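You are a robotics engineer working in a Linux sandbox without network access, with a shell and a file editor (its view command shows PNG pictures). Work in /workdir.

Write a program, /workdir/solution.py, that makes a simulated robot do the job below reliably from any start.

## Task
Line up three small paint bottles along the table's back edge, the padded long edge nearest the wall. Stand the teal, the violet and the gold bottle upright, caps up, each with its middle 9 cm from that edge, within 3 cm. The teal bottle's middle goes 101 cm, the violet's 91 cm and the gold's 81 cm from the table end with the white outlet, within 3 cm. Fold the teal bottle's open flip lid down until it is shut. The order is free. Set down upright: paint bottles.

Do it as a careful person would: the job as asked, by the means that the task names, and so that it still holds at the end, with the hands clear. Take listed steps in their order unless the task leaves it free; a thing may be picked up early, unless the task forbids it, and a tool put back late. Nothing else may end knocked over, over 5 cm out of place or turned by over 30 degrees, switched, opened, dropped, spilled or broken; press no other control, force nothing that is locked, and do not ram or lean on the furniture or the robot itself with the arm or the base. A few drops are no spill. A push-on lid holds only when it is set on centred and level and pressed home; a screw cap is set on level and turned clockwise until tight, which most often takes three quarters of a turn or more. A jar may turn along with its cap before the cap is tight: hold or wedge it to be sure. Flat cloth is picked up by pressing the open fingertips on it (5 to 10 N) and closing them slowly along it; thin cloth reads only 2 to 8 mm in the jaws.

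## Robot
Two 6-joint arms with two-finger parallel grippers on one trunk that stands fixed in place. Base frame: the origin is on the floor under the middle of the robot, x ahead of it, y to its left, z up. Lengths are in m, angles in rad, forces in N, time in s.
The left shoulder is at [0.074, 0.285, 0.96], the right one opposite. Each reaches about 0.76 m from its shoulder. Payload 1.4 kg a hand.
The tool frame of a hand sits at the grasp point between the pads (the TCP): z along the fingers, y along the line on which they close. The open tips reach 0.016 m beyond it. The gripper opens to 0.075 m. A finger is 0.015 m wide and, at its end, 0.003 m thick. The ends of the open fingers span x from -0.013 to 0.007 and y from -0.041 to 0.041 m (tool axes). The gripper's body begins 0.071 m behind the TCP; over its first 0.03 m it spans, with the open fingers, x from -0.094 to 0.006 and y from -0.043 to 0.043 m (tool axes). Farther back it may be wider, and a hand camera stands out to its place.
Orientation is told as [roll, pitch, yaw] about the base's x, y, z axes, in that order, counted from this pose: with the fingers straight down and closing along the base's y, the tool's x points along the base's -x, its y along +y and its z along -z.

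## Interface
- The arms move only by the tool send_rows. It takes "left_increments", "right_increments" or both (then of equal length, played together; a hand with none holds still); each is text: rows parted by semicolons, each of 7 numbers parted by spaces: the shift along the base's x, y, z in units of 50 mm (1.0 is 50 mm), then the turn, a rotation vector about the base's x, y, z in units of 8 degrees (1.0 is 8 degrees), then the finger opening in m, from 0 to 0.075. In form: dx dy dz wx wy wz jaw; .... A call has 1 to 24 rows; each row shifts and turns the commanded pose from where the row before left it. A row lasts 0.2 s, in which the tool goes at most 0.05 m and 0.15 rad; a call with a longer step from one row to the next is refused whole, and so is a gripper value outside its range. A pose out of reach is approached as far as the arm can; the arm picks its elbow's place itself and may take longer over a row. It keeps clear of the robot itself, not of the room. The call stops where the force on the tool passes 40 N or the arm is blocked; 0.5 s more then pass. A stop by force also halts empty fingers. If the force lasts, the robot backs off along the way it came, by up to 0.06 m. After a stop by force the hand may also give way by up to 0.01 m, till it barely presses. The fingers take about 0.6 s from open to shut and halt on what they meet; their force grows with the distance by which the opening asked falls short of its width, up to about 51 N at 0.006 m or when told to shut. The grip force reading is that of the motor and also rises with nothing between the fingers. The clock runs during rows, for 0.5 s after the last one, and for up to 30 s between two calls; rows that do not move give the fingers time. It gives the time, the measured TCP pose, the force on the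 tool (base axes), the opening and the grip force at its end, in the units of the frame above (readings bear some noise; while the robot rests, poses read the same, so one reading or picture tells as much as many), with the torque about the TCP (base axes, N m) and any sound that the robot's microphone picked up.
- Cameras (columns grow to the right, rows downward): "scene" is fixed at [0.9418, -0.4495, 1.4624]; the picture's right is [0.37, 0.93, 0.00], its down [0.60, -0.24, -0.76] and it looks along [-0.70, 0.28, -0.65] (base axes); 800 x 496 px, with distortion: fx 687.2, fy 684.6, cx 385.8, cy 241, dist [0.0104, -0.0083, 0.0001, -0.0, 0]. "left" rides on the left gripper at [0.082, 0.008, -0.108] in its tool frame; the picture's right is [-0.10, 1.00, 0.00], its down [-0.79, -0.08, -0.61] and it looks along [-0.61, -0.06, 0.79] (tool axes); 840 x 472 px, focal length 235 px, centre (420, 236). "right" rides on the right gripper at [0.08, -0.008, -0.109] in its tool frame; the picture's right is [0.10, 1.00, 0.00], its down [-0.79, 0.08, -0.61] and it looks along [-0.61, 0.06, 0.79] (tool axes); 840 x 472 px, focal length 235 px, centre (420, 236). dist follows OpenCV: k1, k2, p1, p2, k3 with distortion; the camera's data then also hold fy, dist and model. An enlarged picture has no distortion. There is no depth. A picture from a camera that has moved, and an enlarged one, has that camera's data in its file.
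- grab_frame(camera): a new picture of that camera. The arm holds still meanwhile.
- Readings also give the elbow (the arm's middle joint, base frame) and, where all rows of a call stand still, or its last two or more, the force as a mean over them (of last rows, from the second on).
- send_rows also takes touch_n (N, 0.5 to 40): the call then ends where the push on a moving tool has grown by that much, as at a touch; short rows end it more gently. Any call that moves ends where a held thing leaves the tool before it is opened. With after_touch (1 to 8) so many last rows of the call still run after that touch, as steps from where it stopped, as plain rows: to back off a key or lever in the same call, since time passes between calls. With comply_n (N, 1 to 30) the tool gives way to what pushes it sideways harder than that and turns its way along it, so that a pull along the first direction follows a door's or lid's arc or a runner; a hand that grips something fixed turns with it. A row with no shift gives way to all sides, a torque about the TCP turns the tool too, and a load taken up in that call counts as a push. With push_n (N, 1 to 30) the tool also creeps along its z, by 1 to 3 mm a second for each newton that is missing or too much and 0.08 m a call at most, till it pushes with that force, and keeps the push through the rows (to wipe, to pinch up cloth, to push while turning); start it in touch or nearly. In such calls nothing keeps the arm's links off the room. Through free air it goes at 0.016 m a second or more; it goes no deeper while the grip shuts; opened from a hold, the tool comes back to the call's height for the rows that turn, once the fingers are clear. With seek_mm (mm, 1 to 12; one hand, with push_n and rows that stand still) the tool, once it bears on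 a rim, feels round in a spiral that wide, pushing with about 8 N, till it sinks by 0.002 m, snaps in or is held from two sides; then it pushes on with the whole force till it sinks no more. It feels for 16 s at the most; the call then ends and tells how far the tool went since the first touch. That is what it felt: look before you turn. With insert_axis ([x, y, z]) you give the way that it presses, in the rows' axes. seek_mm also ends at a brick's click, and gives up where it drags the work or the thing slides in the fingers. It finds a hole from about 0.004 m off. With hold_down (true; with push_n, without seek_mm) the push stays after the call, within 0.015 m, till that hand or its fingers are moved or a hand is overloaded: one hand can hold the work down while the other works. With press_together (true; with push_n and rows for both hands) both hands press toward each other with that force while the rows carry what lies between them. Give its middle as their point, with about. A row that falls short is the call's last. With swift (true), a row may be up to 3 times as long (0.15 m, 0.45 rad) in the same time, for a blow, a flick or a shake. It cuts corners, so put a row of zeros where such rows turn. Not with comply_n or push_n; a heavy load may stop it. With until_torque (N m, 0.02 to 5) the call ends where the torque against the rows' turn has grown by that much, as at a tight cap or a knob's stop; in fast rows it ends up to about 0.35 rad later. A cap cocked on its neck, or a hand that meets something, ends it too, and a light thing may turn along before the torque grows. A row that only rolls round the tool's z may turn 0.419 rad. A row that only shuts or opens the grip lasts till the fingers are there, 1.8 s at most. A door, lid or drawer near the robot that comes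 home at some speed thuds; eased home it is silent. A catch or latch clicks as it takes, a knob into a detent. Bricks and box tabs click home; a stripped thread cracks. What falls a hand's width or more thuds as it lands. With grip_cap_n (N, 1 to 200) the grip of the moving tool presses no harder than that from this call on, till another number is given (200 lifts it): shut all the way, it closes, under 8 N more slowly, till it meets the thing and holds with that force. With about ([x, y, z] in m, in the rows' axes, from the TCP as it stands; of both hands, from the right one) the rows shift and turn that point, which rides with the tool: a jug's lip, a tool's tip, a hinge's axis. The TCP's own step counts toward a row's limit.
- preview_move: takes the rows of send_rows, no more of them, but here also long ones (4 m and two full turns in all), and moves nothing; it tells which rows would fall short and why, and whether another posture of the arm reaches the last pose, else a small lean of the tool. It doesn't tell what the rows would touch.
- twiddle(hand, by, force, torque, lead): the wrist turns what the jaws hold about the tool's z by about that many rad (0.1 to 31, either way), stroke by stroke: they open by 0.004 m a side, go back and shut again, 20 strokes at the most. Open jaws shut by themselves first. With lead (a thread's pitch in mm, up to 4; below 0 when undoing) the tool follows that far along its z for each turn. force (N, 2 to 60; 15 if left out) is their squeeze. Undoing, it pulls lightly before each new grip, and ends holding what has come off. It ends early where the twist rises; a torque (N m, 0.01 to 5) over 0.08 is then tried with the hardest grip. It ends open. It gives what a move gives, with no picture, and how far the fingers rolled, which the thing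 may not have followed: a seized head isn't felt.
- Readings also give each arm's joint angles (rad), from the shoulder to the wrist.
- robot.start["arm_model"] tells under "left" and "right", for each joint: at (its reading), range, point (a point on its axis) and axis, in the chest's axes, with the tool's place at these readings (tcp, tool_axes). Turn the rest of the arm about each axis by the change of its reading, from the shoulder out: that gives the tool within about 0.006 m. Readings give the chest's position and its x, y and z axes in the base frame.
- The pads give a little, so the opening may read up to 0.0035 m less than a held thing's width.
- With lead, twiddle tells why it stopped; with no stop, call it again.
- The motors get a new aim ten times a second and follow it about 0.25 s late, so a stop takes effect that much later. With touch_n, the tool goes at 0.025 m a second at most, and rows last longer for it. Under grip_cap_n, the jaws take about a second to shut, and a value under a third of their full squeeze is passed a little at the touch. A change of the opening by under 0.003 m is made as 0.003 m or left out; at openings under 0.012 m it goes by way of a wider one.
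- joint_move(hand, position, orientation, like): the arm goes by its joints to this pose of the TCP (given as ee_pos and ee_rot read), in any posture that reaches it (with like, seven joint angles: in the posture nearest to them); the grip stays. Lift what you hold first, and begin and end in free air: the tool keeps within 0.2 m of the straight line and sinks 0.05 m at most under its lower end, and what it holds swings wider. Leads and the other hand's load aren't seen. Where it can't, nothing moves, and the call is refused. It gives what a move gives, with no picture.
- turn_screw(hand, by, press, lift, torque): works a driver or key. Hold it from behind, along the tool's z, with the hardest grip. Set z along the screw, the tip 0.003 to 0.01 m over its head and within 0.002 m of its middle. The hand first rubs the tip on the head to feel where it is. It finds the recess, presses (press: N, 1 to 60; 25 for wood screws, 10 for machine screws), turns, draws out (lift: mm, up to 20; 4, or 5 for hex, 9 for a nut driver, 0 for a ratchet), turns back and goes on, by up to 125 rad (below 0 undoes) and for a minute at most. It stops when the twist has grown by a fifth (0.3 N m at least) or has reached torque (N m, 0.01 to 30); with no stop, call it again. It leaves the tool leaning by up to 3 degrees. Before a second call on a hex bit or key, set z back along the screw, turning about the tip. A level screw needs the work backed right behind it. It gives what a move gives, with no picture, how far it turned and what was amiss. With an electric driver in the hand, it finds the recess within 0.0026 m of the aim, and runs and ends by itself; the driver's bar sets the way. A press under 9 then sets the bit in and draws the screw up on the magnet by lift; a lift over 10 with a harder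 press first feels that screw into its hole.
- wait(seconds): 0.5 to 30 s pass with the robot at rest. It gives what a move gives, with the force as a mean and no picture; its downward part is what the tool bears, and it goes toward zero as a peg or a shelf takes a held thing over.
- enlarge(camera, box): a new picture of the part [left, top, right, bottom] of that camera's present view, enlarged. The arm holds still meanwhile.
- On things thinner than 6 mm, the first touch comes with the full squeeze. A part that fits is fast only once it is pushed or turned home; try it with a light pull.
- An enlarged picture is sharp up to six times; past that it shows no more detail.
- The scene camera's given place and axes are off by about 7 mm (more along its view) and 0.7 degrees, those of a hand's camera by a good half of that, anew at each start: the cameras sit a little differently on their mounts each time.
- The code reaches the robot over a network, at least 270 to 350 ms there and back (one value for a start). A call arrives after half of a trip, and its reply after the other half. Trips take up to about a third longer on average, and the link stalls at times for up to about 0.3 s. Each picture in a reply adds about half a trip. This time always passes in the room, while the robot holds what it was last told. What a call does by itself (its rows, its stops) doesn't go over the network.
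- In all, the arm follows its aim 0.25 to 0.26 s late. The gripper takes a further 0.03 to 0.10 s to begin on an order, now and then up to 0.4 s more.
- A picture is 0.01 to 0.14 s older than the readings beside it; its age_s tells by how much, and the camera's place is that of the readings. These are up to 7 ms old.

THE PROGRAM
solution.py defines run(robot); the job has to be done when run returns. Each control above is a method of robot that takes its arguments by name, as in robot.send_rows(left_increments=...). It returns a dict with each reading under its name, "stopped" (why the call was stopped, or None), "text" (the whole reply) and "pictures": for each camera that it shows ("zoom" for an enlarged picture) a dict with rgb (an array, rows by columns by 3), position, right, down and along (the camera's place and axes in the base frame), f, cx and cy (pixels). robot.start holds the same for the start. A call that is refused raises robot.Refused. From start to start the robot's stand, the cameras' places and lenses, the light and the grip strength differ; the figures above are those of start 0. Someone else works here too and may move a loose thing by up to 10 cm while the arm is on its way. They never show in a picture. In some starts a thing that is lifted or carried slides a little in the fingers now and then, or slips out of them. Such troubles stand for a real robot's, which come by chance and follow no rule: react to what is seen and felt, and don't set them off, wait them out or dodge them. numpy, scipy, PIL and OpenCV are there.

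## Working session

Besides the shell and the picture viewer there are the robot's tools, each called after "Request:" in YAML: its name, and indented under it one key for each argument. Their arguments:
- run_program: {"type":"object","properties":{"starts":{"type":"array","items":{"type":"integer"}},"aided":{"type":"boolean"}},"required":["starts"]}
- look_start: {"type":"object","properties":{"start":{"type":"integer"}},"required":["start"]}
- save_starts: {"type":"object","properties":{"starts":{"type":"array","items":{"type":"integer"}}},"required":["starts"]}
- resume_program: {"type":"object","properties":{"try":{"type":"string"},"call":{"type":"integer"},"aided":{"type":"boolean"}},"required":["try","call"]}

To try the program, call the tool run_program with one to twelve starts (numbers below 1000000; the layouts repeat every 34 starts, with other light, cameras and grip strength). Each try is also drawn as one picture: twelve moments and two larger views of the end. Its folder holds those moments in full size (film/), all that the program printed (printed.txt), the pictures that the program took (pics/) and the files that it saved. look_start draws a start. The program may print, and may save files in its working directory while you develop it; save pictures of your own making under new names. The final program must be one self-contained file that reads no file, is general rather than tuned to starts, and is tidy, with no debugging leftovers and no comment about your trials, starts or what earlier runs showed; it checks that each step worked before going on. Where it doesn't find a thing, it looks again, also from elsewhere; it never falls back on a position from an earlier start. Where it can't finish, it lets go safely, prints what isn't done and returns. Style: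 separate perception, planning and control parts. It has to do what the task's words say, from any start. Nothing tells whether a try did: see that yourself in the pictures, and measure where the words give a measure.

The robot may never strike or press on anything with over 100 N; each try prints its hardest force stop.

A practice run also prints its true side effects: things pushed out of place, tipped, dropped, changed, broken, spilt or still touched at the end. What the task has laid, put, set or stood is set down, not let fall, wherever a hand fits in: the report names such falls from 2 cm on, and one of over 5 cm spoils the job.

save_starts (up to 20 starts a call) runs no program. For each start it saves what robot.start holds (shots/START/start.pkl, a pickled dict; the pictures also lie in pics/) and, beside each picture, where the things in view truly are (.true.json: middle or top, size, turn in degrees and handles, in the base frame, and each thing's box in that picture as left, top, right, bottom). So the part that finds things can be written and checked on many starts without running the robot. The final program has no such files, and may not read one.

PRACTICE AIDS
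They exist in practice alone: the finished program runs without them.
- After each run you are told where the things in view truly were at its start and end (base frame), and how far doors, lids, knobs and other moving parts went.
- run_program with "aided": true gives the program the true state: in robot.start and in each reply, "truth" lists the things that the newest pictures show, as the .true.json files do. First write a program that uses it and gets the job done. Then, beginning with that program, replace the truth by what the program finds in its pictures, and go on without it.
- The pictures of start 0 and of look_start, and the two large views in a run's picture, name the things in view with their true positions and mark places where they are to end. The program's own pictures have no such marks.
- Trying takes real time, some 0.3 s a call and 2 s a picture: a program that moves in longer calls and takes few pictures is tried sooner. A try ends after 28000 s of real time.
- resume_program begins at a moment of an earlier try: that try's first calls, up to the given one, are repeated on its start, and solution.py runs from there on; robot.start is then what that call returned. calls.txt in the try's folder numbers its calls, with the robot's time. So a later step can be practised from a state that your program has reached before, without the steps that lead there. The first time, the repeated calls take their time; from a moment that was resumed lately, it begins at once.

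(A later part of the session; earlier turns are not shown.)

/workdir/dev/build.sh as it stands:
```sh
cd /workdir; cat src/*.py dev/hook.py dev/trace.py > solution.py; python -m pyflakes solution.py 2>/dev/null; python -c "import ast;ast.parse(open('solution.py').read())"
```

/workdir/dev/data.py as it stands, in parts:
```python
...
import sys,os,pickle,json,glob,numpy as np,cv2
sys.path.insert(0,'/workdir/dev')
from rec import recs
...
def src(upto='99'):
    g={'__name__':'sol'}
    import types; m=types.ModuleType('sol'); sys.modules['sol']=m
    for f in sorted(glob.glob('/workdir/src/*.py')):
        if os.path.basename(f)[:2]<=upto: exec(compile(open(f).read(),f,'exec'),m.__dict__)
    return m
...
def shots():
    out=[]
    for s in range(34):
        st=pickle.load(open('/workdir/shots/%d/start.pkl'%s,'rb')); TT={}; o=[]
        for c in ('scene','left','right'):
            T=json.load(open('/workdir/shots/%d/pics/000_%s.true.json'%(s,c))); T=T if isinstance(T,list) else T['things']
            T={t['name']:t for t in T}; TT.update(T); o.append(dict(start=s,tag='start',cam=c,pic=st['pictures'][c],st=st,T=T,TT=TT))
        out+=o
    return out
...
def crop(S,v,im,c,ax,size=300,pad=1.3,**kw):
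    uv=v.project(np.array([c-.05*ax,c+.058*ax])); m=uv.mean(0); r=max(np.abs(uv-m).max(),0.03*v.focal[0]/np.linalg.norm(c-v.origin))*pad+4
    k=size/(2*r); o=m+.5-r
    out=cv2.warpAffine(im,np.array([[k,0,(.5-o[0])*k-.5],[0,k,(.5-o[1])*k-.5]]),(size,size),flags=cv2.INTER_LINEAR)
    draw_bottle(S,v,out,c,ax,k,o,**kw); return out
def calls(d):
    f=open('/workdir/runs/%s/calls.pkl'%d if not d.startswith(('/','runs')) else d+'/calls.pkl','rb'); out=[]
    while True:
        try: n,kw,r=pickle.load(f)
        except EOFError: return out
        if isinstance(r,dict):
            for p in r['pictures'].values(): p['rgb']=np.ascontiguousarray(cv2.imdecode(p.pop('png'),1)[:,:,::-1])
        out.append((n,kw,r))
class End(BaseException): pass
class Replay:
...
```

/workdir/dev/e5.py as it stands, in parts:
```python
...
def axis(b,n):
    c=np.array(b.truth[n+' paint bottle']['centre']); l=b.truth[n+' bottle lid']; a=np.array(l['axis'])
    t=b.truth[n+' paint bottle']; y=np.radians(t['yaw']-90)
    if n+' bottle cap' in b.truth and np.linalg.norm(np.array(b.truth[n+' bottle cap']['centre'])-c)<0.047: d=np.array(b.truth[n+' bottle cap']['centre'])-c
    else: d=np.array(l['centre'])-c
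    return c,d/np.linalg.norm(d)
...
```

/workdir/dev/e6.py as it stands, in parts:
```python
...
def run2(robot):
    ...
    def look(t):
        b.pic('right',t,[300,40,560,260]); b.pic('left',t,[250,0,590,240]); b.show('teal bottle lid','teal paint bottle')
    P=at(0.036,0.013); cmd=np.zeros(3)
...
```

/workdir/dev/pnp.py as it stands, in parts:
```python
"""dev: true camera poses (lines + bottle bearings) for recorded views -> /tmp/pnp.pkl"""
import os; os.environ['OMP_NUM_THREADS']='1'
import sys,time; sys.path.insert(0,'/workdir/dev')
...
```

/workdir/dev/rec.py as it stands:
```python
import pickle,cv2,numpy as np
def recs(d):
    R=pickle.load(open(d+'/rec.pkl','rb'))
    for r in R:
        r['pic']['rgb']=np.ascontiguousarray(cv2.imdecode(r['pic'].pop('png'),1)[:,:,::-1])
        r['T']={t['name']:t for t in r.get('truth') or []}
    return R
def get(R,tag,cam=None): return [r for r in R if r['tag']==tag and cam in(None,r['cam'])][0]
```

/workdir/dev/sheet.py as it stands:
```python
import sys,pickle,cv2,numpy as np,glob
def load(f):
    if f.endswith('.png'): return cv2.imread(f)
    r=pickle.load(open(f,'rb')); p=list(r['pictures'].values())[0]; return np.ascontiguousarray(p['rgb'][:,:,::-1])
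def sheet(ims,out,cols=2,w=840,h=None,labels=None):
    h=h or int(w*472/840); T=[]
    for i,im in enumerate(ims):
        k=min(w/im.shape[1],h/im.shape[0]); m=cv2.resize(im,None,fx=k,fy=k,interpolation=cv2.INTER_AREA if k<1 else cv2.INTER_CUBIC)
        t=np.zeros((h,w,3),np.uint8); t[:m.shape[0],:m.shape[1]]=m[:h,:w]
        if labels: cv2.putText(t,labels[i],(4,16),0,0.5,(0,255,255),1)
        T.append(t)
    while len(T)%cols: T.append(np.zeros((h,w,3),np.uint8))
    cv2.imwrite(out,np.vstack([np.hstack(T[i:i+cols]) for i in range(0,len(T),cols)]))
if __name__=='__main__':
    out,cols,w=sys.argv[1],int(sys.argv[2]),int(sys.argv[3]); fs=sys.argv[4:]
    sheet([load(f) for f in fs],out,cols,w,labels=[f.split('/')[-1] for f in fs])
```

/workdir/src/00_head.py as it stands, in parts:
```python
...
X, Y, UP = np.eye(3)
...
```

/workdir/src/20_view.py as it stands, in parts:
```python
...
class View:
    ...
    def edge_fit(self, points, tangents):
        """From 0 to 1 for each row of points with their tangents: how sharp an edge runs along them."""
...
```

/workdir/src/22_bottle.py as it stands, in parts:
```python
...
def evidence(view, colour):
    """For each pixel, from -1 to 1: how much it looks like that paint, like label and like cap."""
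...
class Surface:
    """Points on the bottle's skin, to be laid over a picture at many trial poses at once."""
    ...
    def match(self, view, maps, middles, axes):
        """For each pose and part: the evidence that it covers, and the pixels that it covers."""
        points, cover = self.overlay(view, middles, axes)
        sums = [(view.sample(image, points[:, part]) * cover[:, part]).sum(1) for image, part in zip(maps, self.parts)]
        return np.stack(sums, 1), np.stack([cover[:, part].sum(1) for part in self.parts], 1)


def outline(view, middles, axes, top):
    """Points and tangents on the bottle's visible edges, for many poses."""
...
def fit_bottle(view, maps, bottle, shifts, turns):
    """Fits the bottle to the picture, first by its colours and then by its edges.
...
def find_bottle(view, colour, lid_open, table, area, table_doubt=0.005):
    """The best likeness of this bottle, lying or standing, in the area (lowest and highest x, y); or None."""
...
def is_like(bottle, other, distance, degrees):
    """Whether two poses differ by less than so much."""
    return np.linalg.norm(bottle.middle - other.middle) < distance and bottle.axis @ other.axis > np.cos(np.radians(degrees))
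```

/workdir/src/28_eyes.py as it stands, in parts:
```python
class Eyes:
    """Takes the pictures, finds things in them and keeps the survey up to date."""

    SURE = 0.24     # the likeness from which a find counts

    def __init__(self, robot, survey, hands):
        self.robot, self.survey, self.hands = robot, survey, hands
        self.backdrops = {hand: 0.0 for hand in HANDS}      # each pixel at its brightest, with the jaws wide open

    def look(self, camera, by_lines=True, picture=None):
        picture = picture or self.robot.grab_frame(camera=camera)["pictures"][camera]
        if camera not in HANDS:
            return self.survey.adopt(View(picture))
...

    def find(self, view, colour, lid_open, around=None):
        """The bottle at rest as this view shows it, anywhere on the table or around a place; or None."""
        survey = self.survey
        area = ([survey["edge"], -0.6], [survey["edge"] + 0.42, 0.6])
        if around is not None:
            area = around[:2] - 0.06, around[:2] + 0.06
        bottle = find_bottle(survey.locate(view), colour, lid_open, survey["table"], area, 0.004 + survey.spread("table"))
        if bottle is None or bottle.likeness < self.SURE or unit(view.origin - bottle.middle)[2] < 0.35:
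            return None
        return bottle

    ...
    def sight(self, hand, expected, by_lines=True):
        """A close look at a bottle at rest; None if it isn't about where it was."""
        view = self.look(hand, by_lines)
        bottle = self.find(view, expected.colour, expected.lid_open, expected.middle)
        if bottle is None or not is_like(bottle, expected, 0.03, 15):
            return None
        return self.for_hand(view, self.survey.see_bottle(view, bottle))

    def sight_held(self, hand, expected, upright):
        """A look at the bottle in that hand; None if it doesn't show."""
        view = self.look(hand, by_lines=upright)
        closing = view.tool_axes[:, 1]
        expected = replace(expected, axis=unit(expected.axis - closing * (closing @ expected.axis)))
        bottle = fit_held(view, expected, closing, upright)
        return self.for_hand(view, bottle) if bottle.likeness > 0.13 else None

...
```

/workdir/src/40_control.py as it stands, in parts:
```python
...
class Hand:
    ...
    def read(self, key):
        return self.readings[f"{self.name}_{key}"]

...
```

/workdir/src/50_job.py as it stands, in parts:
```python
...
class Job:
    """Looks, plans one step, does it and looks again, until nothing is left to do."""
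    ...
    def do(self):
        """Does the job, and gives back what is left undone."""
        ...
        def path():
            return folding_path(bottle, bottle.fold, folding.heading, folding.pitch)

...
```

```bash
cd /workdir && cut -c1-230 runs/013_start0/log.txt | head -120
```

```text
#0-0 find_all() -> <gold m[0.501 0.093 0.78 ] a[-1.   -0.02  0.  ] L0.60 err[-4. -2.  2.] tilt90> <violet m[ 0.505 -0.108  0.78 ] a[-1.   -0.07  0.  ] L0.47 err[-3. -1.  2.] tilt90> <teal m[ 0.49  -0.209  0.78 ] a[-1.   -0.02  0. 
#0-1 move(..[  0.27    0.12    1.014   0.    -14.   ]) -> True left at [  0.272   0.116   1.013   0.073 -13.848] w0.0750 [0.0s]
#1-2 move(..[  0.27   -0.12    1.014   0.    -14.   ]) -> True right at [  0.267  -0.122   1.013   0.025 -13.642] w0.0750 [0.0s]
#4-4 find_all() -> <gold m[0.5   0.094 0.78 ] a[-1.   -0.05  0.  ] L0.56 err[-5. -1.  2.] tilt90> <violet m[ 0.503 -0.107  0.78 ] a[-1.   -0.08  0.  ] L0.42 err[-5. -0.  2.] tilt90> <teal m[ 0.492 -0.211  0.78 ] a[-1.   -0.03  0. 
#4-5 move(..[  0.25    0.25    1.044   0.    -24.   ]) -> True left at [  0.251   0.253   1.046  -0.022 -24.464] w0.0750 [0.0s]
#5-6 move(..[  0.25   -0.25    1.044   0.    -24.   ]) -> True right at [  0.253  -0.248   1.045  -0.299 -24.296] w0.0750 [0.0s]
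#8-8 find_all() -> <gold m[0.501 0.094 0.779] a[-1.   -0.05  0.  ] L0.57 err[-4. -1.  1.] tilt90> <violet m[ 0.503 -0.107  0.779] a[-1.   -0.08  0.  ] L0.41 err[-5. -0.  1.] tilt90> <teal m[ 0.493 -0.211  0.779] a[-1.   -0.05  0. 
#8-9 move(..[  0.15    0.45    1.055  15.    -34.   ]) -> True left at [  0.146   0.449   1.052  14.869 -33.543] w0.0750 [0.0s]
#9-10 move(..[  0.15    0.57    1.045  15.    -31.   ]) -> True left at [  0.152   0.568   1.047  14.891 -31.499] w0.0750 [0.0s]
#11-11 find_end(view:left 1) -> [-0.8567 True]  [0.0s]
#11-12 move(..[  0.15    0.66    1.025  20.    -28.   ]) -> True left at [  0.15    0.66    1.026  19.871 -27.658] w0.0750 [0.0s]
#13-13 find_end(view:left 1) -> [-0.8589 True]  [0.0s]
#13-14 move(..[  0.15    0.73    1.005  28.    -27.   ]) -> True left at [  0.151   0.731   1.007  27.484 -27.458] w0.0750 [0.0s]
#15-15 find_end(view:left 1) -> [-0.8579 True]  [0.0s]
#15-16 move(..[  0.25    0.25    1.045   0.    -24.   ]) -> True left at [  0.245   0.254   1.04    0.553 -23.147] w0.0750 [0.0s]
#0-16 measure_table() -> None table 0.7646 edge 0.2601 end 0.8581 [5.8s]
#19-19 find_all() -> <gold m[0.504 0.097 0.781] a[-1.   -0.02  0.  ] L0.60 err[-1.  2.  3.] tilt90> <violet m[ 0.507 -0.106  0.781] a[-1.   -0.07  0.  ] L0.46 err[-1.  1.  3.] tilt90> <teal m[ 0.496 -0.21   0.781] a[-1.   -0.03  0
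#19-19 stand(violet) -> <T 0.7 right violet [  0.499  -0.106   0.783   4.016 -40.   ] -> [  0.351  -0.054   0.821 -65.     50.   ]>  [0.9s]
#19-20 move(..[  0.461  -0.109   0.887   4.016 -40.   ]) -> True right at [  0.458  -0.112   0.885   3.761 -39.351] w0.0600 [0.0s]
#20-21 sight(right) -> <violet m[ 0.508 -0.103  0.78 ] a[-1.   -0.05  0.  ] L0.45 err[0. 4. 2.] tilt90>  [0.3s]
#21-22 move(..[  0.482  -0.104   0.834   2.998 -40.   ]) -> True right at [  0.481  -0.102   0.835   3.54  -39.886] w0.0600 [0.0s]
#22-23 sight(right) -> <violet m[ 0.509 -0.104  0.779] a[-1.   -0.07  0.  ] L0.48 err[1. 3. 1.] tilt90>  [0.2s]
#23-24 move(..[  0.501  -0.104   0.782   3.811 -40.   ]) -> True right at [  0.502  -0.104   0.783   3.359 -40.367] w0.0600 [0.0s]
#24-25 set_jaw(0.0000) -> None right at [  0.504  -0.103   0.785   3.766 -40.791] w0.0316 [0.0s]
#25-26 sight_held(right) -> <violet m[ 0.508 -0.103  0.78 ] a[-1.   -0.07 -0.  ] L0.41 err[0. 3. 2.] tilt90>  [0.3s]
#26-27 move(..[  0.504  -0.103   0.807   3.766 -40.791]) -> True right at [  0.5    -0.106   0.793   3.865 -39.602] w0.0316 [0.0s]
#27-29 move(..[  0.351  -0.054   0.843 -65.     50.   ]) -> True right at [  0.353  -0.053   0.847 -65.097  48.047] w0.0316 [0.0s]
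#29-30 sight_held(right) -> <violet m[ 0.351 -0.048  0.843] a[0.02 0.03 1.  ] L0.41 err[-2.  2.  2.] tilt2>  [0.5s]
#30-31 move(..[  0.351  -0.056   0.838 -65.125  49.137]) -> True right at [  0.355  -0.055   0.845 -65.549  48.845] w0.0316 [0.0s]
#31-39 lower(0.0470) -> True right at [  0.355  -0.054   0.815 -66.068  50.846] w0.0316 [0.0s]
#39-40 set_jaw(0.0600) -> None right at [  0.355  -0.054   0.814 -66.082  50.857] w0.0597 [0.0s]
#40-41 move([  0.374  -0.097   0.914 -66.082  50.857]) -> True right at [  0.371  -0.097   0.906 -65.847  50.425] w0.0597 [0.0s]
#41-42 move(..[  0.25   -0.25    1.045   0.    -24.   ]) -> True right at [  0.252  -0.251   1.046   0.521 -24.145] w0.0597 [0.0s]
#45-45 find_all() -> <gold m[0.505 0.097 0.78 ] a[-1.   -0.02  0.  ] L0.60 err[-0.  2.  2.] tilt90> <violet m[ 0.357 -0.049  0.812] a[0. 0. 1.] L0.51 err[1. 1. 2.] tilt0> <teal m[ 0.497 -0.21   0.78 ] a[-1.   -0.02  0.  ] L0.52 er
#45-45 stand(gold) -> <T 2.4 left gold [  0.497   0.097   0.783   1.367 -40.   ] -> [   0.348    0.048    0.82  -155.      50.   ]>  [0.7s]
#45-46 move(..[  0.459   0.096   0.886   1.367 -40.   ]) -> True left at [  0.458   0.098   0.888   1.673 -39.564] w0.0600 [0.0s]
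#46-47 sight(left) -> <gold m[0.503 0.093 0.779] a[-1.   -0.03  0.  ] L0.50 err[-2. -2.  1.] tilt90>  [0.3s]
#47-48 move(..[  0.476   0.092   0.833   1.632 -40.   ]) -> True left at [  0.478   0.089   0.837   1.877 -40.427] w0.0600 [0.0s]
#48-49 sight(left) -> <gold m[0.504 0.095 0.779] a[-1.   -0.04  0.  ] L0.51 err[-1.  0.  1.] tilt90>  [0.3s]
#49-50 move(..[  0.496   0.095   0.781   2.387 -40.   ]) -> True left at [  0.495   0.096   0.78    2.053 -40.408] w0.0600 [0.0s]
#50-51 move([  0.496   0.095   0.781   2.387 -40.   ]) -> True left at [  0.498   0.095   0.78    2.425 -40.007] w0.0600 [0.0s]
#51-52 set_jaw(0.0000) -> None left at [  0.498   0.095   0.78    2.358 -39.832] w0.0316 [0.0s]
#52-53 sight_held(left) -> <gold m[0.504 0.095 0.779] a[-1.   -0.04 -0.  ] L0.45 err[-1.  0.  1.] tilt90>  [0.3s]
#53-54 move(..[  0.498   0.095   0.802   2.358 -39.832]) -> True left at [  0.492   0.098   0.787   2.225 -38.131] w0.0316 [0.0s]
#54-56 move(..[   0.348    0.048    0.842 -155.      50.   ]) -> True left at [   0.355    0.044    0.856 -154.333   47.532] w0.0316 [0.0s]
#56-57 sight_held(left) -> <gold m[0.357 0.044 0.849] a[0.04 0.03 1.  ] L0.52 err[-0. -2.  3.] tilt2>  [0.4s]
#57-58 move(..[   0.348    0.049    0.841 -154.303   50.193]) -> True left at [   0.348    0.049    0.84  -154.196   49.98 ] w0.0316 [0.0s]
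#58-64 lower(0.0470) -> True left at [   0.35     0.049    0.82  -154.322   52.04 ] w0.0316 [0.0s]
#64-65 set_jaw(0.0600) -> None left at [   0.349    0.049    0.82  -154.274   51.867] w0.0597 [0.0s]
#65-66 move([   0.308    0.029    0.913 -154.274   51.867]) -> True left at [   0.308    0.034    0.906 -154.063   51.766] w0.0597 [0.0s]
#66-68 move(..[  0.25    0.25    1.044   0.    -24.   ]) -> True left at [  0.249   0.247   1.046   0.654 -24.559] w0.0597 [0.0s]
#71-71 find_all() -> <gold m[0.354 0.053 0.812] a[0. 0. 1.] L0.62 err[1. 1. 2.] tilt0> <violet m[ 0.357 -0.049  0.812] a[0. 0. 1.] L0.50 err[1. 1. 2.] tilt0> <teal m[ 0.497 -0.21   0.78 ] a[-1.   -0.02  0.  ] L0.52 err[0. 1. 1.] t
#71-71 stand(teal) -> <T 2.7 right teal [  0.489  -0.211   0.782   1.272 -40.   ] -> [  0.351  -0.153   0.82  -75.     50.   ]>  [0.6s]
#71-72 move(..[  0.452  -0.211   0.886   1.272 -40.   ]) -> True right at [  0.444  -0.211   0.885   1.611 -39.145] w0.0597 [0.0s]
#72-73 sight(right) -> <teal m[ 0.499 -0.21   0.779] a[-1.   -0.03  0.  ] L0.51 fold[ 0.   -0.03  1.  ] err[2. 1. 0.] tilt89>  [0.3s]
#73-74 move(..[  0.472  -0.211   0.833   1.838 -40.   ]) -> True right at [  0.475  -0.21    0.836   1.551 -40.799] w0.0597 [0.0s]
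#74-75 sight(right) -> <teal m[ 0.499 -0.21   0.779] a[-1.   -0.03  0.  ] L0.51 fold[ 0.   -0.03  1.  ] err[2. 1. 0.] tilt89>  [0.3s]
#75-76 move(..[  0.491  -0.21    0.782   1.806 -40.   ]) -> True right at [  0.49   -0.212   0.782   1.873 -39.747] w0.0597 [0.0s]
#76-77 set_jaw(0.0000) -> None right at [  0.492  -0.212   0.781   1.889 -39.741] w0.0316 [0.0s]
#77-78 sight_held(right) -> <teal m[ 0.498 -0.21   0.78 ] a[-1.   -0.03  0.  ] L0.43 fold[ 0.   -0.1   0.99] err[1. 2. 1.] tilt89>  [0.3s]
#78-79 move(..[  0.492  -0.212   0.803   1.889 -39.741]) -> True right at [  0.488  -0.212   0.794   1.896 -38.713] w0.0316 [0.0s]
#79-81 move(..[  0.351  -0.153   0.842 -75.     50.   ]) -> True right at [  0.354  -0.152   0.845 -74.591  48.036] w0.0316 [0.0s]
#81-82 sight_held(right) -> <teal m[ 0.356 -0.151  0.84 ] a[-0.01  0.04  1.  ] L0.37 fold[ 0.24 -0.97  0.04] err[-0. -1.  1.] tilt2>  [0.6s]
#82-83 move(..[  0.349  -0.152   0.839 -74.61   50.236]) -> True right at [  0.352  -0.152   0.845 -74.908  49.924] w0.0316 [0.0s]
#83-91 lower(0.0470) -> True right at [  0.352  -0.15    0.815 -75.97   52.439] w0.0316 [0.0s]
#91-92 set_jaw(0.0600) -> None right at [  0.352  -0.151   0.813 -75.74   51.807] w0.0597 [0.0s]
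#92-93 move([  0.363  -0.198   0.912 -75.74   51.807]) -> True right at [  0.363  -0.197   0.907 -75.585  51.232] w0.0597 [0.0s]
#93-95 move(..[  0.25   -0.25    1.044   0.    -24.   ]) -> True right at [  0.251  -0.251   1.042   0.432 -23.914] w0.0597 [0.0s]
#98-98 find_all() -> <gold m[0.354 0.054 0.812] a[0. 0. 1.] L0.61 err[1. 2. 2.] tilt0> <violet m[ 0.358 -0.049  0.812] a[0. 0. 1.] L0.50 err[2. 1. 2.] tilt0> <teal m[ 0.355 -0.147  0.812] a[0. 0. 1.] L0.54 err[1. 0. 2.] tilt0>  [2
#98-100 move(..[  0.367  -0.192   0.919 -75.     50.   ]) -> True right at [  0.366  -0.191   0.923 -74.946  48.941] w0.0597 [0.0s]
#100-101 sight(right) -> None  [0.3s]
#101-102 set_jaw(0.0600) -> None right at [  0.365  -0.191   0.923 -74.902  48.976] w0.0597 [0.0s]
#102-103 move([  0.368  -0.199   0.941 -74.902  48.976]) -> True right at [  0.367  -0.198   0.939 -75.1    49.607] w0.0597 [0.0s]
#98-103 shut_lid TROUBLE the teal bottle is no longer where it was
Trying again: the teal bottle is no longer where it was.
#103-105 move(..[  0.25   -0.25    1.044   0.    -24.   ]) -> True right at [  0.252  -0.251   1.046   0.186 -24.085] w0.0597 [0.0s]
#108-108 find_all() -> <gold m[0.354 0.054 0.812] a[0. 0. 1.] L0.61 err[1. 2. 2.] tilt0> <violet m[ 0.357 -0.049  0.812] a[0. 0. 1.] L0.50 err[1. 1. 2.] tilt0> <teal m[ 0.355 -0.147  0.812] a[0. 0. 1.] L0.53 err[1. 0. 2.] tilt0>  
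#108-110 move(..[  0.367  -0.192   0.919 -75.     50.   ]) -> True right at [  0.364  -0.192   0.921 -74.773  49.31 ] w0.0597 [0.0s]
#110-111 sight(right) -> None  [0.3s]
#111-112 set_jaw(0.0600) -> None right at [  0.365  -0.192   0.921 -74.883  49.239] w0.0597 [0.0s]
#112-113 move([  0.367  -0.201   0.939 -74.883  49.239]) -> True right at [  0.367  -0.199   0.938 -75.049  49.925] w0.0597 [0.0s]
#108-113 shut_lid TROUBLE the teal bottle is no longer where it was
Trying again: the teal bottle is no longer where it was.
#113-115 move(..[  0.25   -0.25    1.044   0.    -24.   ]) -> True right at [  0.253  -0.251   1.043   0.157 -23.943] w0.0597 [0.0s]
#118-118 find_all() -> <gold m[0.354 0.054 0.812] a[0. 0. 1.] L0.61 err[1. 2. 2.] tilt0> <violet m[ 0.357 -0.049  0.812] a[0. 0. 1.] L0.50 err[1. 1. 2.] tilt0> <teal m[ 0.355 -0.147  0.812] a[0. 0. 1.] L0.52 err[1. 0. 2.] tilt0>  
#118-120 move(..[  0.367  -0.192   0.919 -75.     50.   ]) -> True right at [  0.364  -0.191   0.921 -74.608  49.273] w0.0597 [0.0s]
#120-121 sight(right) -> None  [0.3s]
#121-122 set_jaw(0.0600) -> None right at [  0.364  -0.191   0.921 -74.683  49.256] w0.0597 [0.0s]
#122-123 move([  0.366  -0.199   0.939 -74.683  49.256]) -> True right at [  0.366  -0.199   0.936 -74.872  49.902] w0.0597 [0.0s]
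#118-123 shut_lid TROUBLE the teal bottle is no longer where it was
Trying again: the teal bottle is no longer where it was.
#123-125 move(..[  0.25   -0.25    1.044   0.    -24.   ]) -> True right at [  0.253  -0.251   1.046   0.119 -23.865] w0.0597 [0.0s]
#128-128 find_all() -> <gold m[0.354 0.054 0.812] a[0. 0. 1.] L0.61 err[1. 2. 2.] tilt0> <violet m[ 0.357 -0.049  0.812] a[0. 0. 1.] L0.52 err[1. 1. 2.] tilt0> <teal m[ 0.355 -0.147  0.812] a[0. 0. 1.] L0.52 err[1. 0. 2.] tilt0>  
#128-130 move(..[  0.367  -0.192   0.919 -75.     50.   ]) -> True right at [  0.365  -0.191   0.921 -74.975  49.052] w0.0597 [0.0s]
#130-131 sight(right) -> None  [0.3s]
#131-132 set_jaw(0.0600) -> None right at [  0.365  -0.191   0.921 -74.986  49.042] w0.0597 [0.0s]
#132-133 move([  0.367  -0.199   0.939 -74.986  49.042]) -> True right at [  0.366  -0.199   0.937 -75.074  49.891] w0.0597 [0.0s]
#128-133 shut_lid TROUBLE the teal bottle is no longer where it was
Trying again: the teal bottle is no longer where it was.
#133-135 move(..[  0.25   -0.25    1.044   0.    -24.   ]) -> True right at [  0.253  -0.251   1.045   0.049 -24.3  ] w0.0597 [0.0s]
#138-138 find_all() -> <gold m[0.354 0.054 0.812] a[0. 0. 1.] L0.62 err[1. 2. 2.] tilt0> <violet m[ 0.357 -0.049  0.812] a[0. 0. 1.] L0.50 err[1. 1. 2.] tilt0> <teal m[ 0.355 -0.147  0.812] a[0. 0. 1.] L0.52 err[1. 0. 2.] tilt0>  
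#138-140 move(..[  0.367  -0.192   0.919 -75.     50.   ]) -> True right at [  0.364  -0.192   0.922 -74.814  49.429] w0.0597 [0.0s]
#140-141 sight(right) -> None  [0.3s]
#141-142 set_jaw(0.0600) -> None right at [  0.364  -0.192   0.922 -74.879  49.302] w0.0597 [0.0s]
#142-143 move([  0.366  -0.2     0.94  -74.879  49.302]) -> True right at [  0.367  -0.199   0.939 -74.894  50.162] w0.0597 [0.0s]
#138-143 shut_lid TROUBLE the teal bottle is no longer where it was
Trying again: the teal bottle is no longer where it was.
#143-145 move(..[  0.25   -0.25    1.044   0.    -24.   ]) -> True right at [  0.253  -0.251   1.043   0.001 -24.142] w0.0597 [0.0s]
#148-148 find_all() -> <gold m[0.354 0.054 0.812] a[0. 0. 1.] L0.62 err[1. 2. 2.] tilt0> <violet m[ 0.357 -0.049  0.812] a[0. 0. 1.] L0.51 err[1. 1. 2.] tilt0> <teal m[ 0.355 -0.147  0.812] a[0. 0. 1.] L0.53 err[1. 0. 2.] tilt0>  
#148-150 move(..[  0.367  -0.192   0.919 -75.     50.   ]) -> True right at [  0.364  -0.192   0.921 -75.012  49.638] w0.0597 [0.0s]
#150-151 sight(right) -> None  [0.3s]
#151-152 set_jaw(0.0600) -> None right at [  0.364  -0.192   0.921 -75.015  49.624] w0.0597 [0.0s]
#152-153 move([  0.366  -0.2     0.939 -75.015  49.624]) -> True right at [  0.366  -0.199   0.935 -75.159  50.264] w0.0597 [0.0s]
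#148-153 shut_lid TROUBLE the teal bottle is no longer where it was
Trying again: the teal bottle is no longer where it was.
#153-155 move(..[  0.25   -0.25    1.044   0.    -24.   ]) -> True right at [  0.252  -0.25    1.044  -0.149 -23.646] w0.0597 [0.0s]
#158-158 find_all() -> <gold m[0.354 0.054 0.812] a[0. 0. 1.] L0.61 err[1. 2. 2.] tilt0> <violet m[ 0.357 -0.05   0.812] a[0. 0. 1.] L0.50 err[1. 0. 2.] tilt0> <teal m[ 0.355 -0.147  0.812] a[0. 0. 1.] L0.53 err[1. 0. 2.] tilt0>  
#158-160 move(..[  0.367  -0.192   0.919 -75.     50.   ]) -> True right at [  0.365  -0.192   0.922 -74.951  48.776] w0.0597 [0.0s]
#160-161 sight(right) -> None  [0.2s]
#161-162 set_jaw(0.0600) -> None right at [  0.365  -0.192   0.922 -74.953  48.765] w0.0597 [0.0s]
```

```bash
cd /workdir && cat > dev/pics.py <<'E'
"""dev: python dev/pics.py RUN idx... -> my/a.png (pictures of those calls)"""
import sys; sys.path.insert(0,'/workdir/dev')
from data import *
C=calls(sys.argv[1]); ims=[]
for i in map(int,sys.argv[2:]):
    for c,p in C[i][2]['pictures'].items():
        im=cv2.resize(p['rgb'][:,:,::-1],(840,472)); cv2.putText(im,'%d %s'%(i,c),(5,20),0,.7,(0,255,255),2); ims.append(im)
if len(ims)%2: ims.append(0*ims[0])
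cv2.imwrite('/workdir/my/a.png',np.vstack([np.hstack(ims[k:k+2]) for k in range(0,len(ims),2)]))
E
python dev/pics.py 013_start0 101 96
```

```text
(no output)
```

View /workdir/my/a.png

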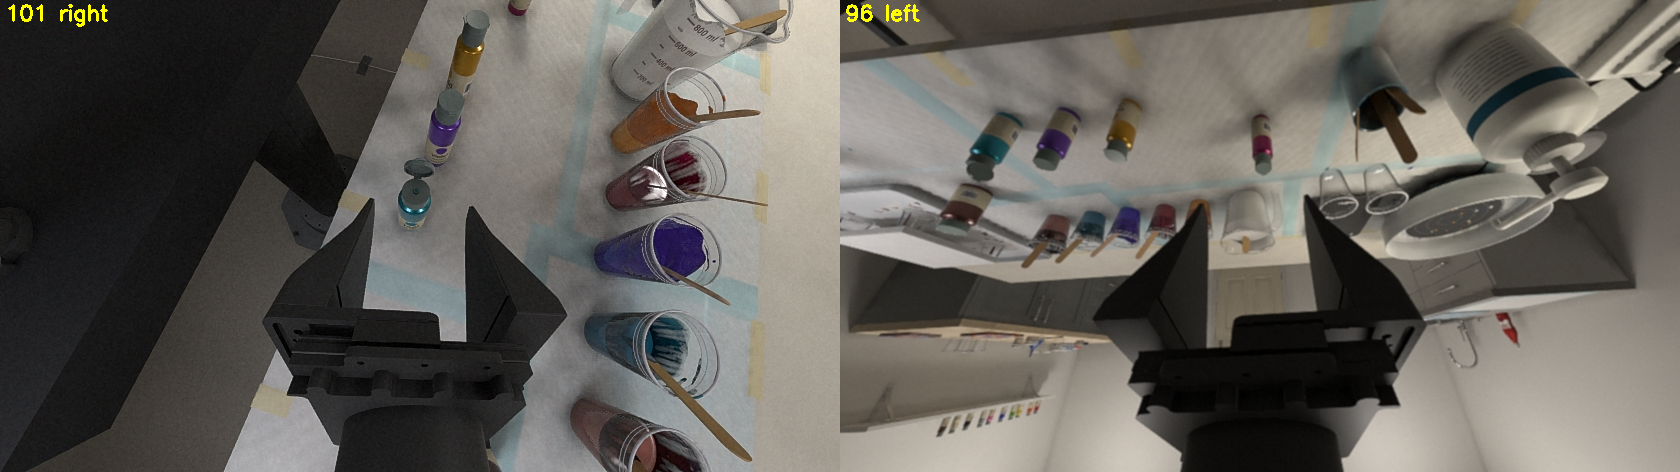

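```bash
cd /workdir && cat >> dev/data.py <<'E'
def replay(S,d,upto):
    """runs the job on a record until call `upto` is asked for; returns job, robot"""
    R=Replay(d); full=R.C; R.C=R.C[:upto]; J=S.Job(R)
    def stop(*a,**k): raise End()
    try: J.do()
    except End as e: print('replay:',e,R.n)
    R.C=full; R.n=upto-1
    return J,R
E
cat > /tmp/r1.py <<'E'
import os; os.environ['OMP_NUM_THREADS']='1'
import sys,time; sys.path.insert(0,'/workdir/dev')
from data import *
S=src('50')
J,R=replay(S,'013_start0',101)
v=J.eyes.look('right'); b=J.planner.bottles['teal']; print(b)
print(S.find_bottle(v,'teal',True,J.survey['table'],(b.middle[:2]-.06,b.middle[:2]+.06)))
E=S.evidence(v,'teal'); f=S.fit_bottle(v,E,b,.006*np.eye(3),[]); print(f,R.truth['teal paint bottle'])
sf=S.Surface(.002,26,b.top); print(sf.match(v,E,f.middle[None],f.axis[None]), v.edge_fit(*S.outline(v,f.middle[None],f.axis[None],b.top)))
ims=[v.rgb[:,:,::-1].copy(),np.uint8((np.dstack(E)+1)*127)]
cv2.imwrite('my/a.png',np.hstack([crop(S,v,im,f.middle,f.axis,500,top=.098) for im in ims]))
E
python /tmp/r1.py
```

```text
replay: end of record 101
Bottle(colour='teal', middle=array([ 0.355, -0.147,  0.812]), axis=array([0., 0., 1.]), lid_open=True, likeness=np.float64(0.5370692612220339), fold=array([ 0.234, -0.972,  0.005]))
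Bottle(colour='teal', middle=array([ 0.304, -0.148,  0.774]), axis=array([0.901, 0.434, 0.   ]), lid_open=True, likeness=np.float64(0.0694475332726996), fold=None)
Bottle(colour='teal', middle=array([ 0.354, -0.147,  0.806]), axis=array([0., 0., 1.]), lid_open=True, likeness=np.float64(0.23492992066962254), fold=array([ 0.234, -0.972,  0.005])) {'name': 'teal paint bottle', 'centre': [0.354, -0.147, 0.81], 'size': [0.033, 0.033, 0.096], 'yaw': 13.0, 'tilt': 0, 'foot_top_z': [0.762, 0.857]}
(array([[  69.444, -167.778,  342.663]], dtype=float32), array([[492.014, 189.241, 676.254]], dtype=float32)) [0.612]
```

View /workdir/my/a.png

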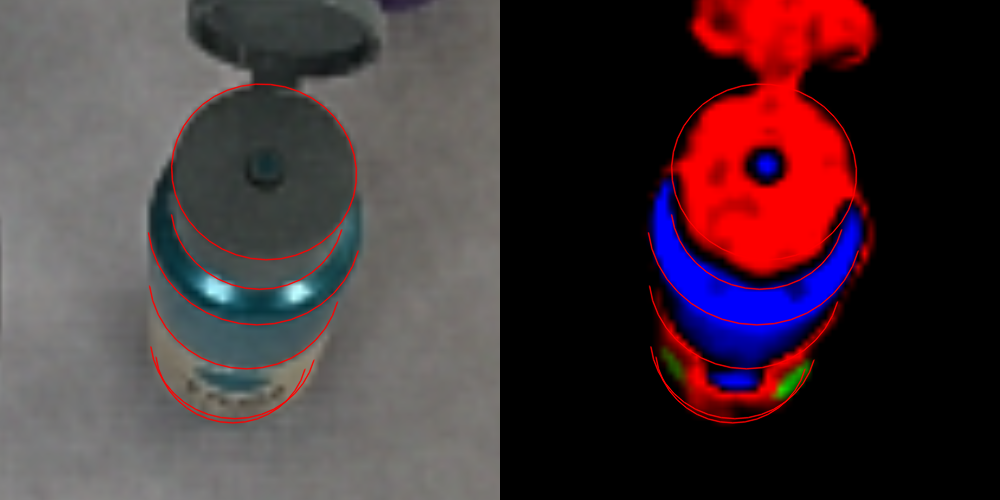

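```bash
cd /workdir && python - <<'E'
p='src/28_eyes.py'; s=open(p).read()
s=s.replace('''    SURE = 0.24     # the likeness from which a find counts
''','''    SURE = 0.26         # the likeness from which a find counts
    EXPECTED = 0.13     # the same for a bottle that shows where it should
''')
s=s.replace('''    def find(self, view, colour, lid_open, around=None):
        """The bottle at rest as this view shows it, anywhere on the table or around a place; or None."""
        survey = self.survey
        area = ([survey["edge"], -0.6], [survey["edge"] + 0.42, 0.6])
        if around is not None:
            area = around[:2] - 0.06, around[:2] + 0.06
''','''    def find(self, view, colour, lid_open):
        """The bottle at rest as this view shows it, anywhere on the table; or None."""
        survey = self.survey
        area = ([survey["edge"], -0.6], [survey["edge"] + 0.42, 0.6])
''')
s=s.replace('''        bottle = self.find(view, expected.colour, expected.lid_open, expected.middle)
        if bottle is None or not is_like(bottle, expected, 0.03, 15):
            return None
''','''        maps, bottle = evidence(view, expected.colour), expected
        for scale in (1.0, 0.4):
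            bottle = fit_bottle(view, maps, bottle, scale * np.diag([0.009, 0.009, 0.005]), [] if bottle.standing else scale * 0.15 * UP)
        if bottle.likeness < (self.EXPECTED if bottle.standing else self.SURE) or not is_like(bottle, expected, 0.025, 15):
            return None
''')
s=s.replace("bottle.likeness > 0.13","bottle.likeness > self.EXPECTED")
open(p,'w').write(s)
E
sh dev/build.sh
```

```text
(no output)
```

Request:
run_program:
  starts: [0,5,6]
  aided: true

```text
start 0: the program ran to its end; ended at 1339 s after 635 calls; force stops 0; side effects: none; picture: runs/014_start0/film.png
truly, at the start (base frame, m): teal paint bottle middle [0.497, -0.211, 0.779], turned 92.0 degrees; padded table back top [0.335, -0.05, 0.762], turned 90.0 degrees; teal bottle lid middle [0.432, -0.213, 0.765], turned to 87.5 degrees (shut 0.0, open 150.0); violet paint bottle middle [0.508, -0.107, 0.778], turned 94.0 degrees; gold paint bottle middle [0.505, 0.095, 0.778], turned 92.0 degrees; spray trigger middle [0.345, -0.614, 0.938], turned to -0.0 degrees (shut 0.0, open 20.0); water spray bottle middle [0.345, -0.583, 0.874], turned 90.0 degrees; gold bottle lid middle [0.451, 0.093, 0.778], turned to 0.0 degrees (shut 0.0, open 150.0); gold bottle cap middle [0.461, 0.093, 0.778], turned 92.0 degrees; berry bottle lid middle [0.4, 0.25, 0.863], turned to -0.0 degrees (shut 0.0, open 150.0); berry bottle cap middle [0.4, 0.25, 0.853], turned 90.0 degrees; violet bottle lid middle [0.455, -0.111, 0.778], turned to 0.0 degrees (shut 0.0, open 150.0); berry paint bottle middle [0.4, 0.25, 0.81], turned 90.0 degrees; violet bottle cap middle [0.465, -0.11, 0.778], turned 94.0 degrees; sponge middle [0.365, -0.71, 0.778]; copper jar cap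 middle [0.5, -0.38, 0.856], turned 90.0 degrees
truly, at the end (base frame, m): teal paint bottle middle [0.351, -0.14, 0.81], turned 10.0 degrees; padded table back top [0.335, -0.05, 0.762], turned 90.0 degrees; teal bottle lid middle [0.351, -0.14, 0.863], turned to -0.0 degrees (shut 0.0, open 150.0); violet paint bottle middle [0.354, -0.053, 0.81], turned 29.0 degrees; gold paint bottle middle [0.356, 0.047, 0.81], turned -105.0 degrees; berry bottle lid middle [0.4, 0.25, 0.863], turned to -0.0 degrees (shut 0.0, open 150.0); teal bottle cap middle [0.351, -0.14, 0.853], turned 10.0 degrees; berry bottle cap middle [0.4, 0.25, 0.853], turned 90.0 degrees; clean stir stick middle [0.343, 0.377, 0.839], turned 21.0 degrees; clean stir stick middle [0.311, 0.404, 0.839], turned -99.0 degrees; berry paint bottle middle [0.4, 0.25, 0.81], turned 90.0 degrees; violet bottle lid middle [0.354, -0.053, 0.863], turned to -0.0 degrees (shut 0.0, open 150.0); clean stir stick middle [0.351, 0.419, 0.839], turned 138.0 degrees; violet bottle cap middle [0.354, -0.053, 0.853], turned 29.0 degrees; gold bottle lid middle [0.356, 0.047, 0.863], turned to -0.0 degrees (shut 0.0, open 150.0); gold bottle cap middle [0.356, 0.047, 0.853], turned -105.0 degrees
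truly, parts that move: teal bottle lid turns from 0 (shut) to 150 (open) degrees: 87.5 at the start, -0 to 87.5 on the way, -0 at the end; spray trigger turns from 0 (shut) to 20 (open) degrees: -0 at the start, -0 to -0 on the way, -0 at the end; gold bottle lid turns from 0 (shut) to 150 (open) degrees: 0 at the start, 0 to 0 on the way, -0 at the end; berry bottle lid turns from 0 (shut) to 150 (open) degrees: -0 at the start, -0 to -0 on the way, -0 at the end; violet bottle lid turns from 0 (shut) to 150 (open) degrees: 0 at the start, 0 to 0 on the way, -0 at the end; medium pump slides from 0 (shut) to 18 (open) mm: -0 at the start, -0 to -0 on the way, -0 at the end

start 5: the program ran to its end; ended at 238 s after 126 calls; force stops 0; side effects: none; picture: runs/014_start5/film.png
truly, at the start (base frame, m): teal paint bottle middle [0.497, -0.161, 0.779], turned 92.0 degrees; padded table back top [0.335, 0.0, 0.762], turned 90.0 degrees; teal bottle lid middle [0.432, -0.163, 0.765], turned to 87.5 degrees (shut 0.0, open 150.0); violet paint bottle middle [0.508, -0.057, 0.778], turned 94.0 degrees; gold paint bottle middle [0.505, 0.145, 0.778], turned 92.0 degrees; water spray bottle middle [0.345, -0.533, 0.874], turned 90.0 degrees; berry bottle lid middle [0.4, 0.3, 0.863], turned to -0.0 degrees (shut 0.0, open 150.0); berry bottle cap middle [0.4, 0.3, 0.853], turned 90.0 degrees; gold bottle lid middle [0.451, 0.143, 0.778], turned to 0.0 degrees (shut 0.0, open 150.0); sponge middle [0.365, -0.66, 0.778]; gold bottle cap middle [0.461, 0.143, 0.778], turned 92.0 degrees; berry paint bottle middle [0.4, 0.3, 0.81], turned 90.0 degrees; copper jar cap middle [0.5, -0.33, 0.856], turned 90.0 degrees; violet bottle lid middle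 [0.455, -0.061, 0.778], turned to 0.0 degrees (shut 0.0, open 150.0); violet bottle cap middle [0.465, -0.06, 0.778], turned 94.0 degrees; copper paint jar middle [0.5, -0.33, 0.811], turned 90.0 degrees
truly, at the end (base frame, m): teal paint bottle middle [0.356, -0.095, 0.81], turned 25.0 degrees; padded table back top [0.335, 0.0, 0.762], turned 90.0 degrees; teal bottle lid middle [0.356, -0.096, 0.863], turned to -0.0 degrees (shut 0.0, open 150.0); violet paint bottle middle [0.354, -0.002, 0.81], turned 143.0 degrees; gold paint bottle middle [0.356, 0.104, 0.81], turned -63.0 degrees; berry bottle lid middle [0.4, 0.3, 0.863], turned to -0.0 degrees (shut 0.0, open 150.0); berry bottle cap middle [0.4, 0.3, 0.853], turned 90.0 degrees; gold bottle lid middle [0.355, 0.103, 0.863], turned to -0.0 degrees (shut 0.0, open 150.0); gold bottle cap middle [0.356, 0.104, 0.853], turned -63.0 degrees; teal bottle cap middle [0.356, -0.095, 0.853], turned 25.0 degrees; berry paint bottle middle [0.4, 0.3, 0.81], turned 90.0 degrees; clean stir stick middle [0.343, 0.427, 0.839], turned 21.0 degrees; clean stir stick middle [0.311, 0.454, 0.839], turned -99.0 degrees; clean stir stick middle [0.351, 0.469, 0.839], turned 138.0 degrees; copper jar cap middle [0.5, -0.33, 0.856], turned 90.0 degrees; violet bottle lid middle [0.354, -0.001, 0.863], turned to -0.0 degrees (shut 0.0, open 150.0)
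truly, parts that move: teal bottle lid turns from 0 (shut) to 150 (open) degrees: 87.5 at the start, -0 to 87.5 on the way, -0 at the end; berry bottle lid turns from 0 (shut) to 150 (open) degrees: -0 at the start, -0 to -0 on the way, -0 at the end; gold bottle lid turns from 0 (shut) to 150 (open) degrees: 0 at the start, 0 to 0 on the way, -0 at the end; violet bottle lid turns from 0 (shut) to 150 (open) degrees: 0 at the start, 0 to 0 on the way, -0 at the end; spray trigger turns from 0 (shut) to 20 (open) degrees: -0 at the start, -0 to -0 on the way, -0 at the end; medium pump slides from 0 (shut) to 18 (open) mm: -0 at the start, -0 to -0 on the way, -0 at the end

start 6: the program ran to its end; ended at 1312 s after 604 calls; force stops 0; side effects: none; picture: runs/014_start6/film.png
truly, at the start (base frame, m): teal paint bottle middle [0.497, -0.211, 0.779], turned 92.0 degrees; padded table back top [0.335, -0.05, 0.762], turned 90.0 degrees; teal bottle lid middle [0.432, -0.213, 0.765], turned to 87.5 degrees (shut 0.0, open 150.0); violet paint bottle middle [0.508, -0.107, 0.778], turned 94.0 degrees; gold paint bottle middle [0.505, 0.095, 0.778], turned 92.0 degrees; teal bottle cap middle [0.453, -0.212, 0.78], turned 92.0 degrees; copper jar cap middle [0.5, -0.38, 0.856], turned 90.0 degrees; berry bottle lid middle [0.4, 0.25, 0.863], turned to -0.0 degrees (shut 0.0, open 150.0); berry bottle cap middle [0.4, 0.25, 0.853], turned 90.0 degrees; copper paint jar middle [0.5, -0.38, 0.811], turned 90.0 degrees; gold bottle lid middle [0.451, 0.093, 0.778], turned to 0.0 degrees (shut 0.0, open 150.0); violet bottle lid middle [0.455, -0.111, 0.778], turned to 0.0 degrees (shut 0.0, open 150.0); gold bottle cap middle [0.461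, 0.093, 0.778], turned 92.0 degrees; violet bottle cap middle [0.465, -0.11, 0.778], turned 94.0 degrees; berry paint bottle middle [0.4, 0.25, 0.81], turned 90.0 degrees; water spray bottle middle [0.345, -0.583, 0.874], turned 90.0 degrees
truly, at the end (base frame, m): teal paint bottle middle [0.349, -0.143, 0.81], turned 11.0 degrees; padded table back top [0.335, -0.05, 0.762], turned 90.0 degrees; teal bottle lid middle [0.349, -0.143, 0.863], turned to -0.0 degrees (shut 0.0, open 150.0); violet paint bottle middle [0.355, -0.05, 0.81], turned 25.0 degrees; gold paint bottle middle [0.356, 0.052, 0.81], turned -113.0 degrees; teal bottle cap middle [0.349, -0.143, 0.853], turned 11.0 degrees; berry bottle lid middle [0.4, 0.25, 0.863], turned to -0.0 degrees (shut 0.0, open 150.0); berry bottle cap middle [0.4, 0.25, 0.853], turned 90.0 degrees; clean stir stick middle [0.343, 0.377, 0.839], turned 21.0 degrees; clean stir stick middle [0.311, 0.404, 0.839], turned -99.0 degrees; berry paint bottle middle [0.4, 0.25, 0.81], turned 90.0 degrees; violet bottle lid middle [0.355, -0.05, 0.863], turned to -0.0 degrees (shut 0.0, open 150.0); gold bottle lid middle [0.355, 0.052, 0.863], turned to -0.0 degrees (shut 0.0, open 150.0); clean stir stick middle [0.351, 0.419, 0.839], turned 138.0 degrees; violet bottle cap middle [0.355, -0.05, 0.853], turned 25.0 degrees; gold bottle cap middle [0.356, 0.052, 0.853], turned -113.0 degrees
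truly, parts that move: teal bottle lid turns from 0 (shut) to 150 (open) degrees: 87.5 at the start, -0 to 87.5 on the way, -0 at the end; berry bottle lid turns from 0 (shut) to 150 (open) degrees: -0 at the start, -0 to -0 on the way, -0 at the end; gold bottle lid turns from 0 (shut) to 150 (open) degrees: 0 at the start, 0 to 0 on the way, -0 at the end; violet bottle lid turns from 0 (shut) to 150 (open) degrees: 0 at the start, 0 to 0 on the way, -0 at the end; medium pump slides from 0 (shut) to 18 (open) mm: -0 at the start, -0 to -0 on the way, -0 at the end
```

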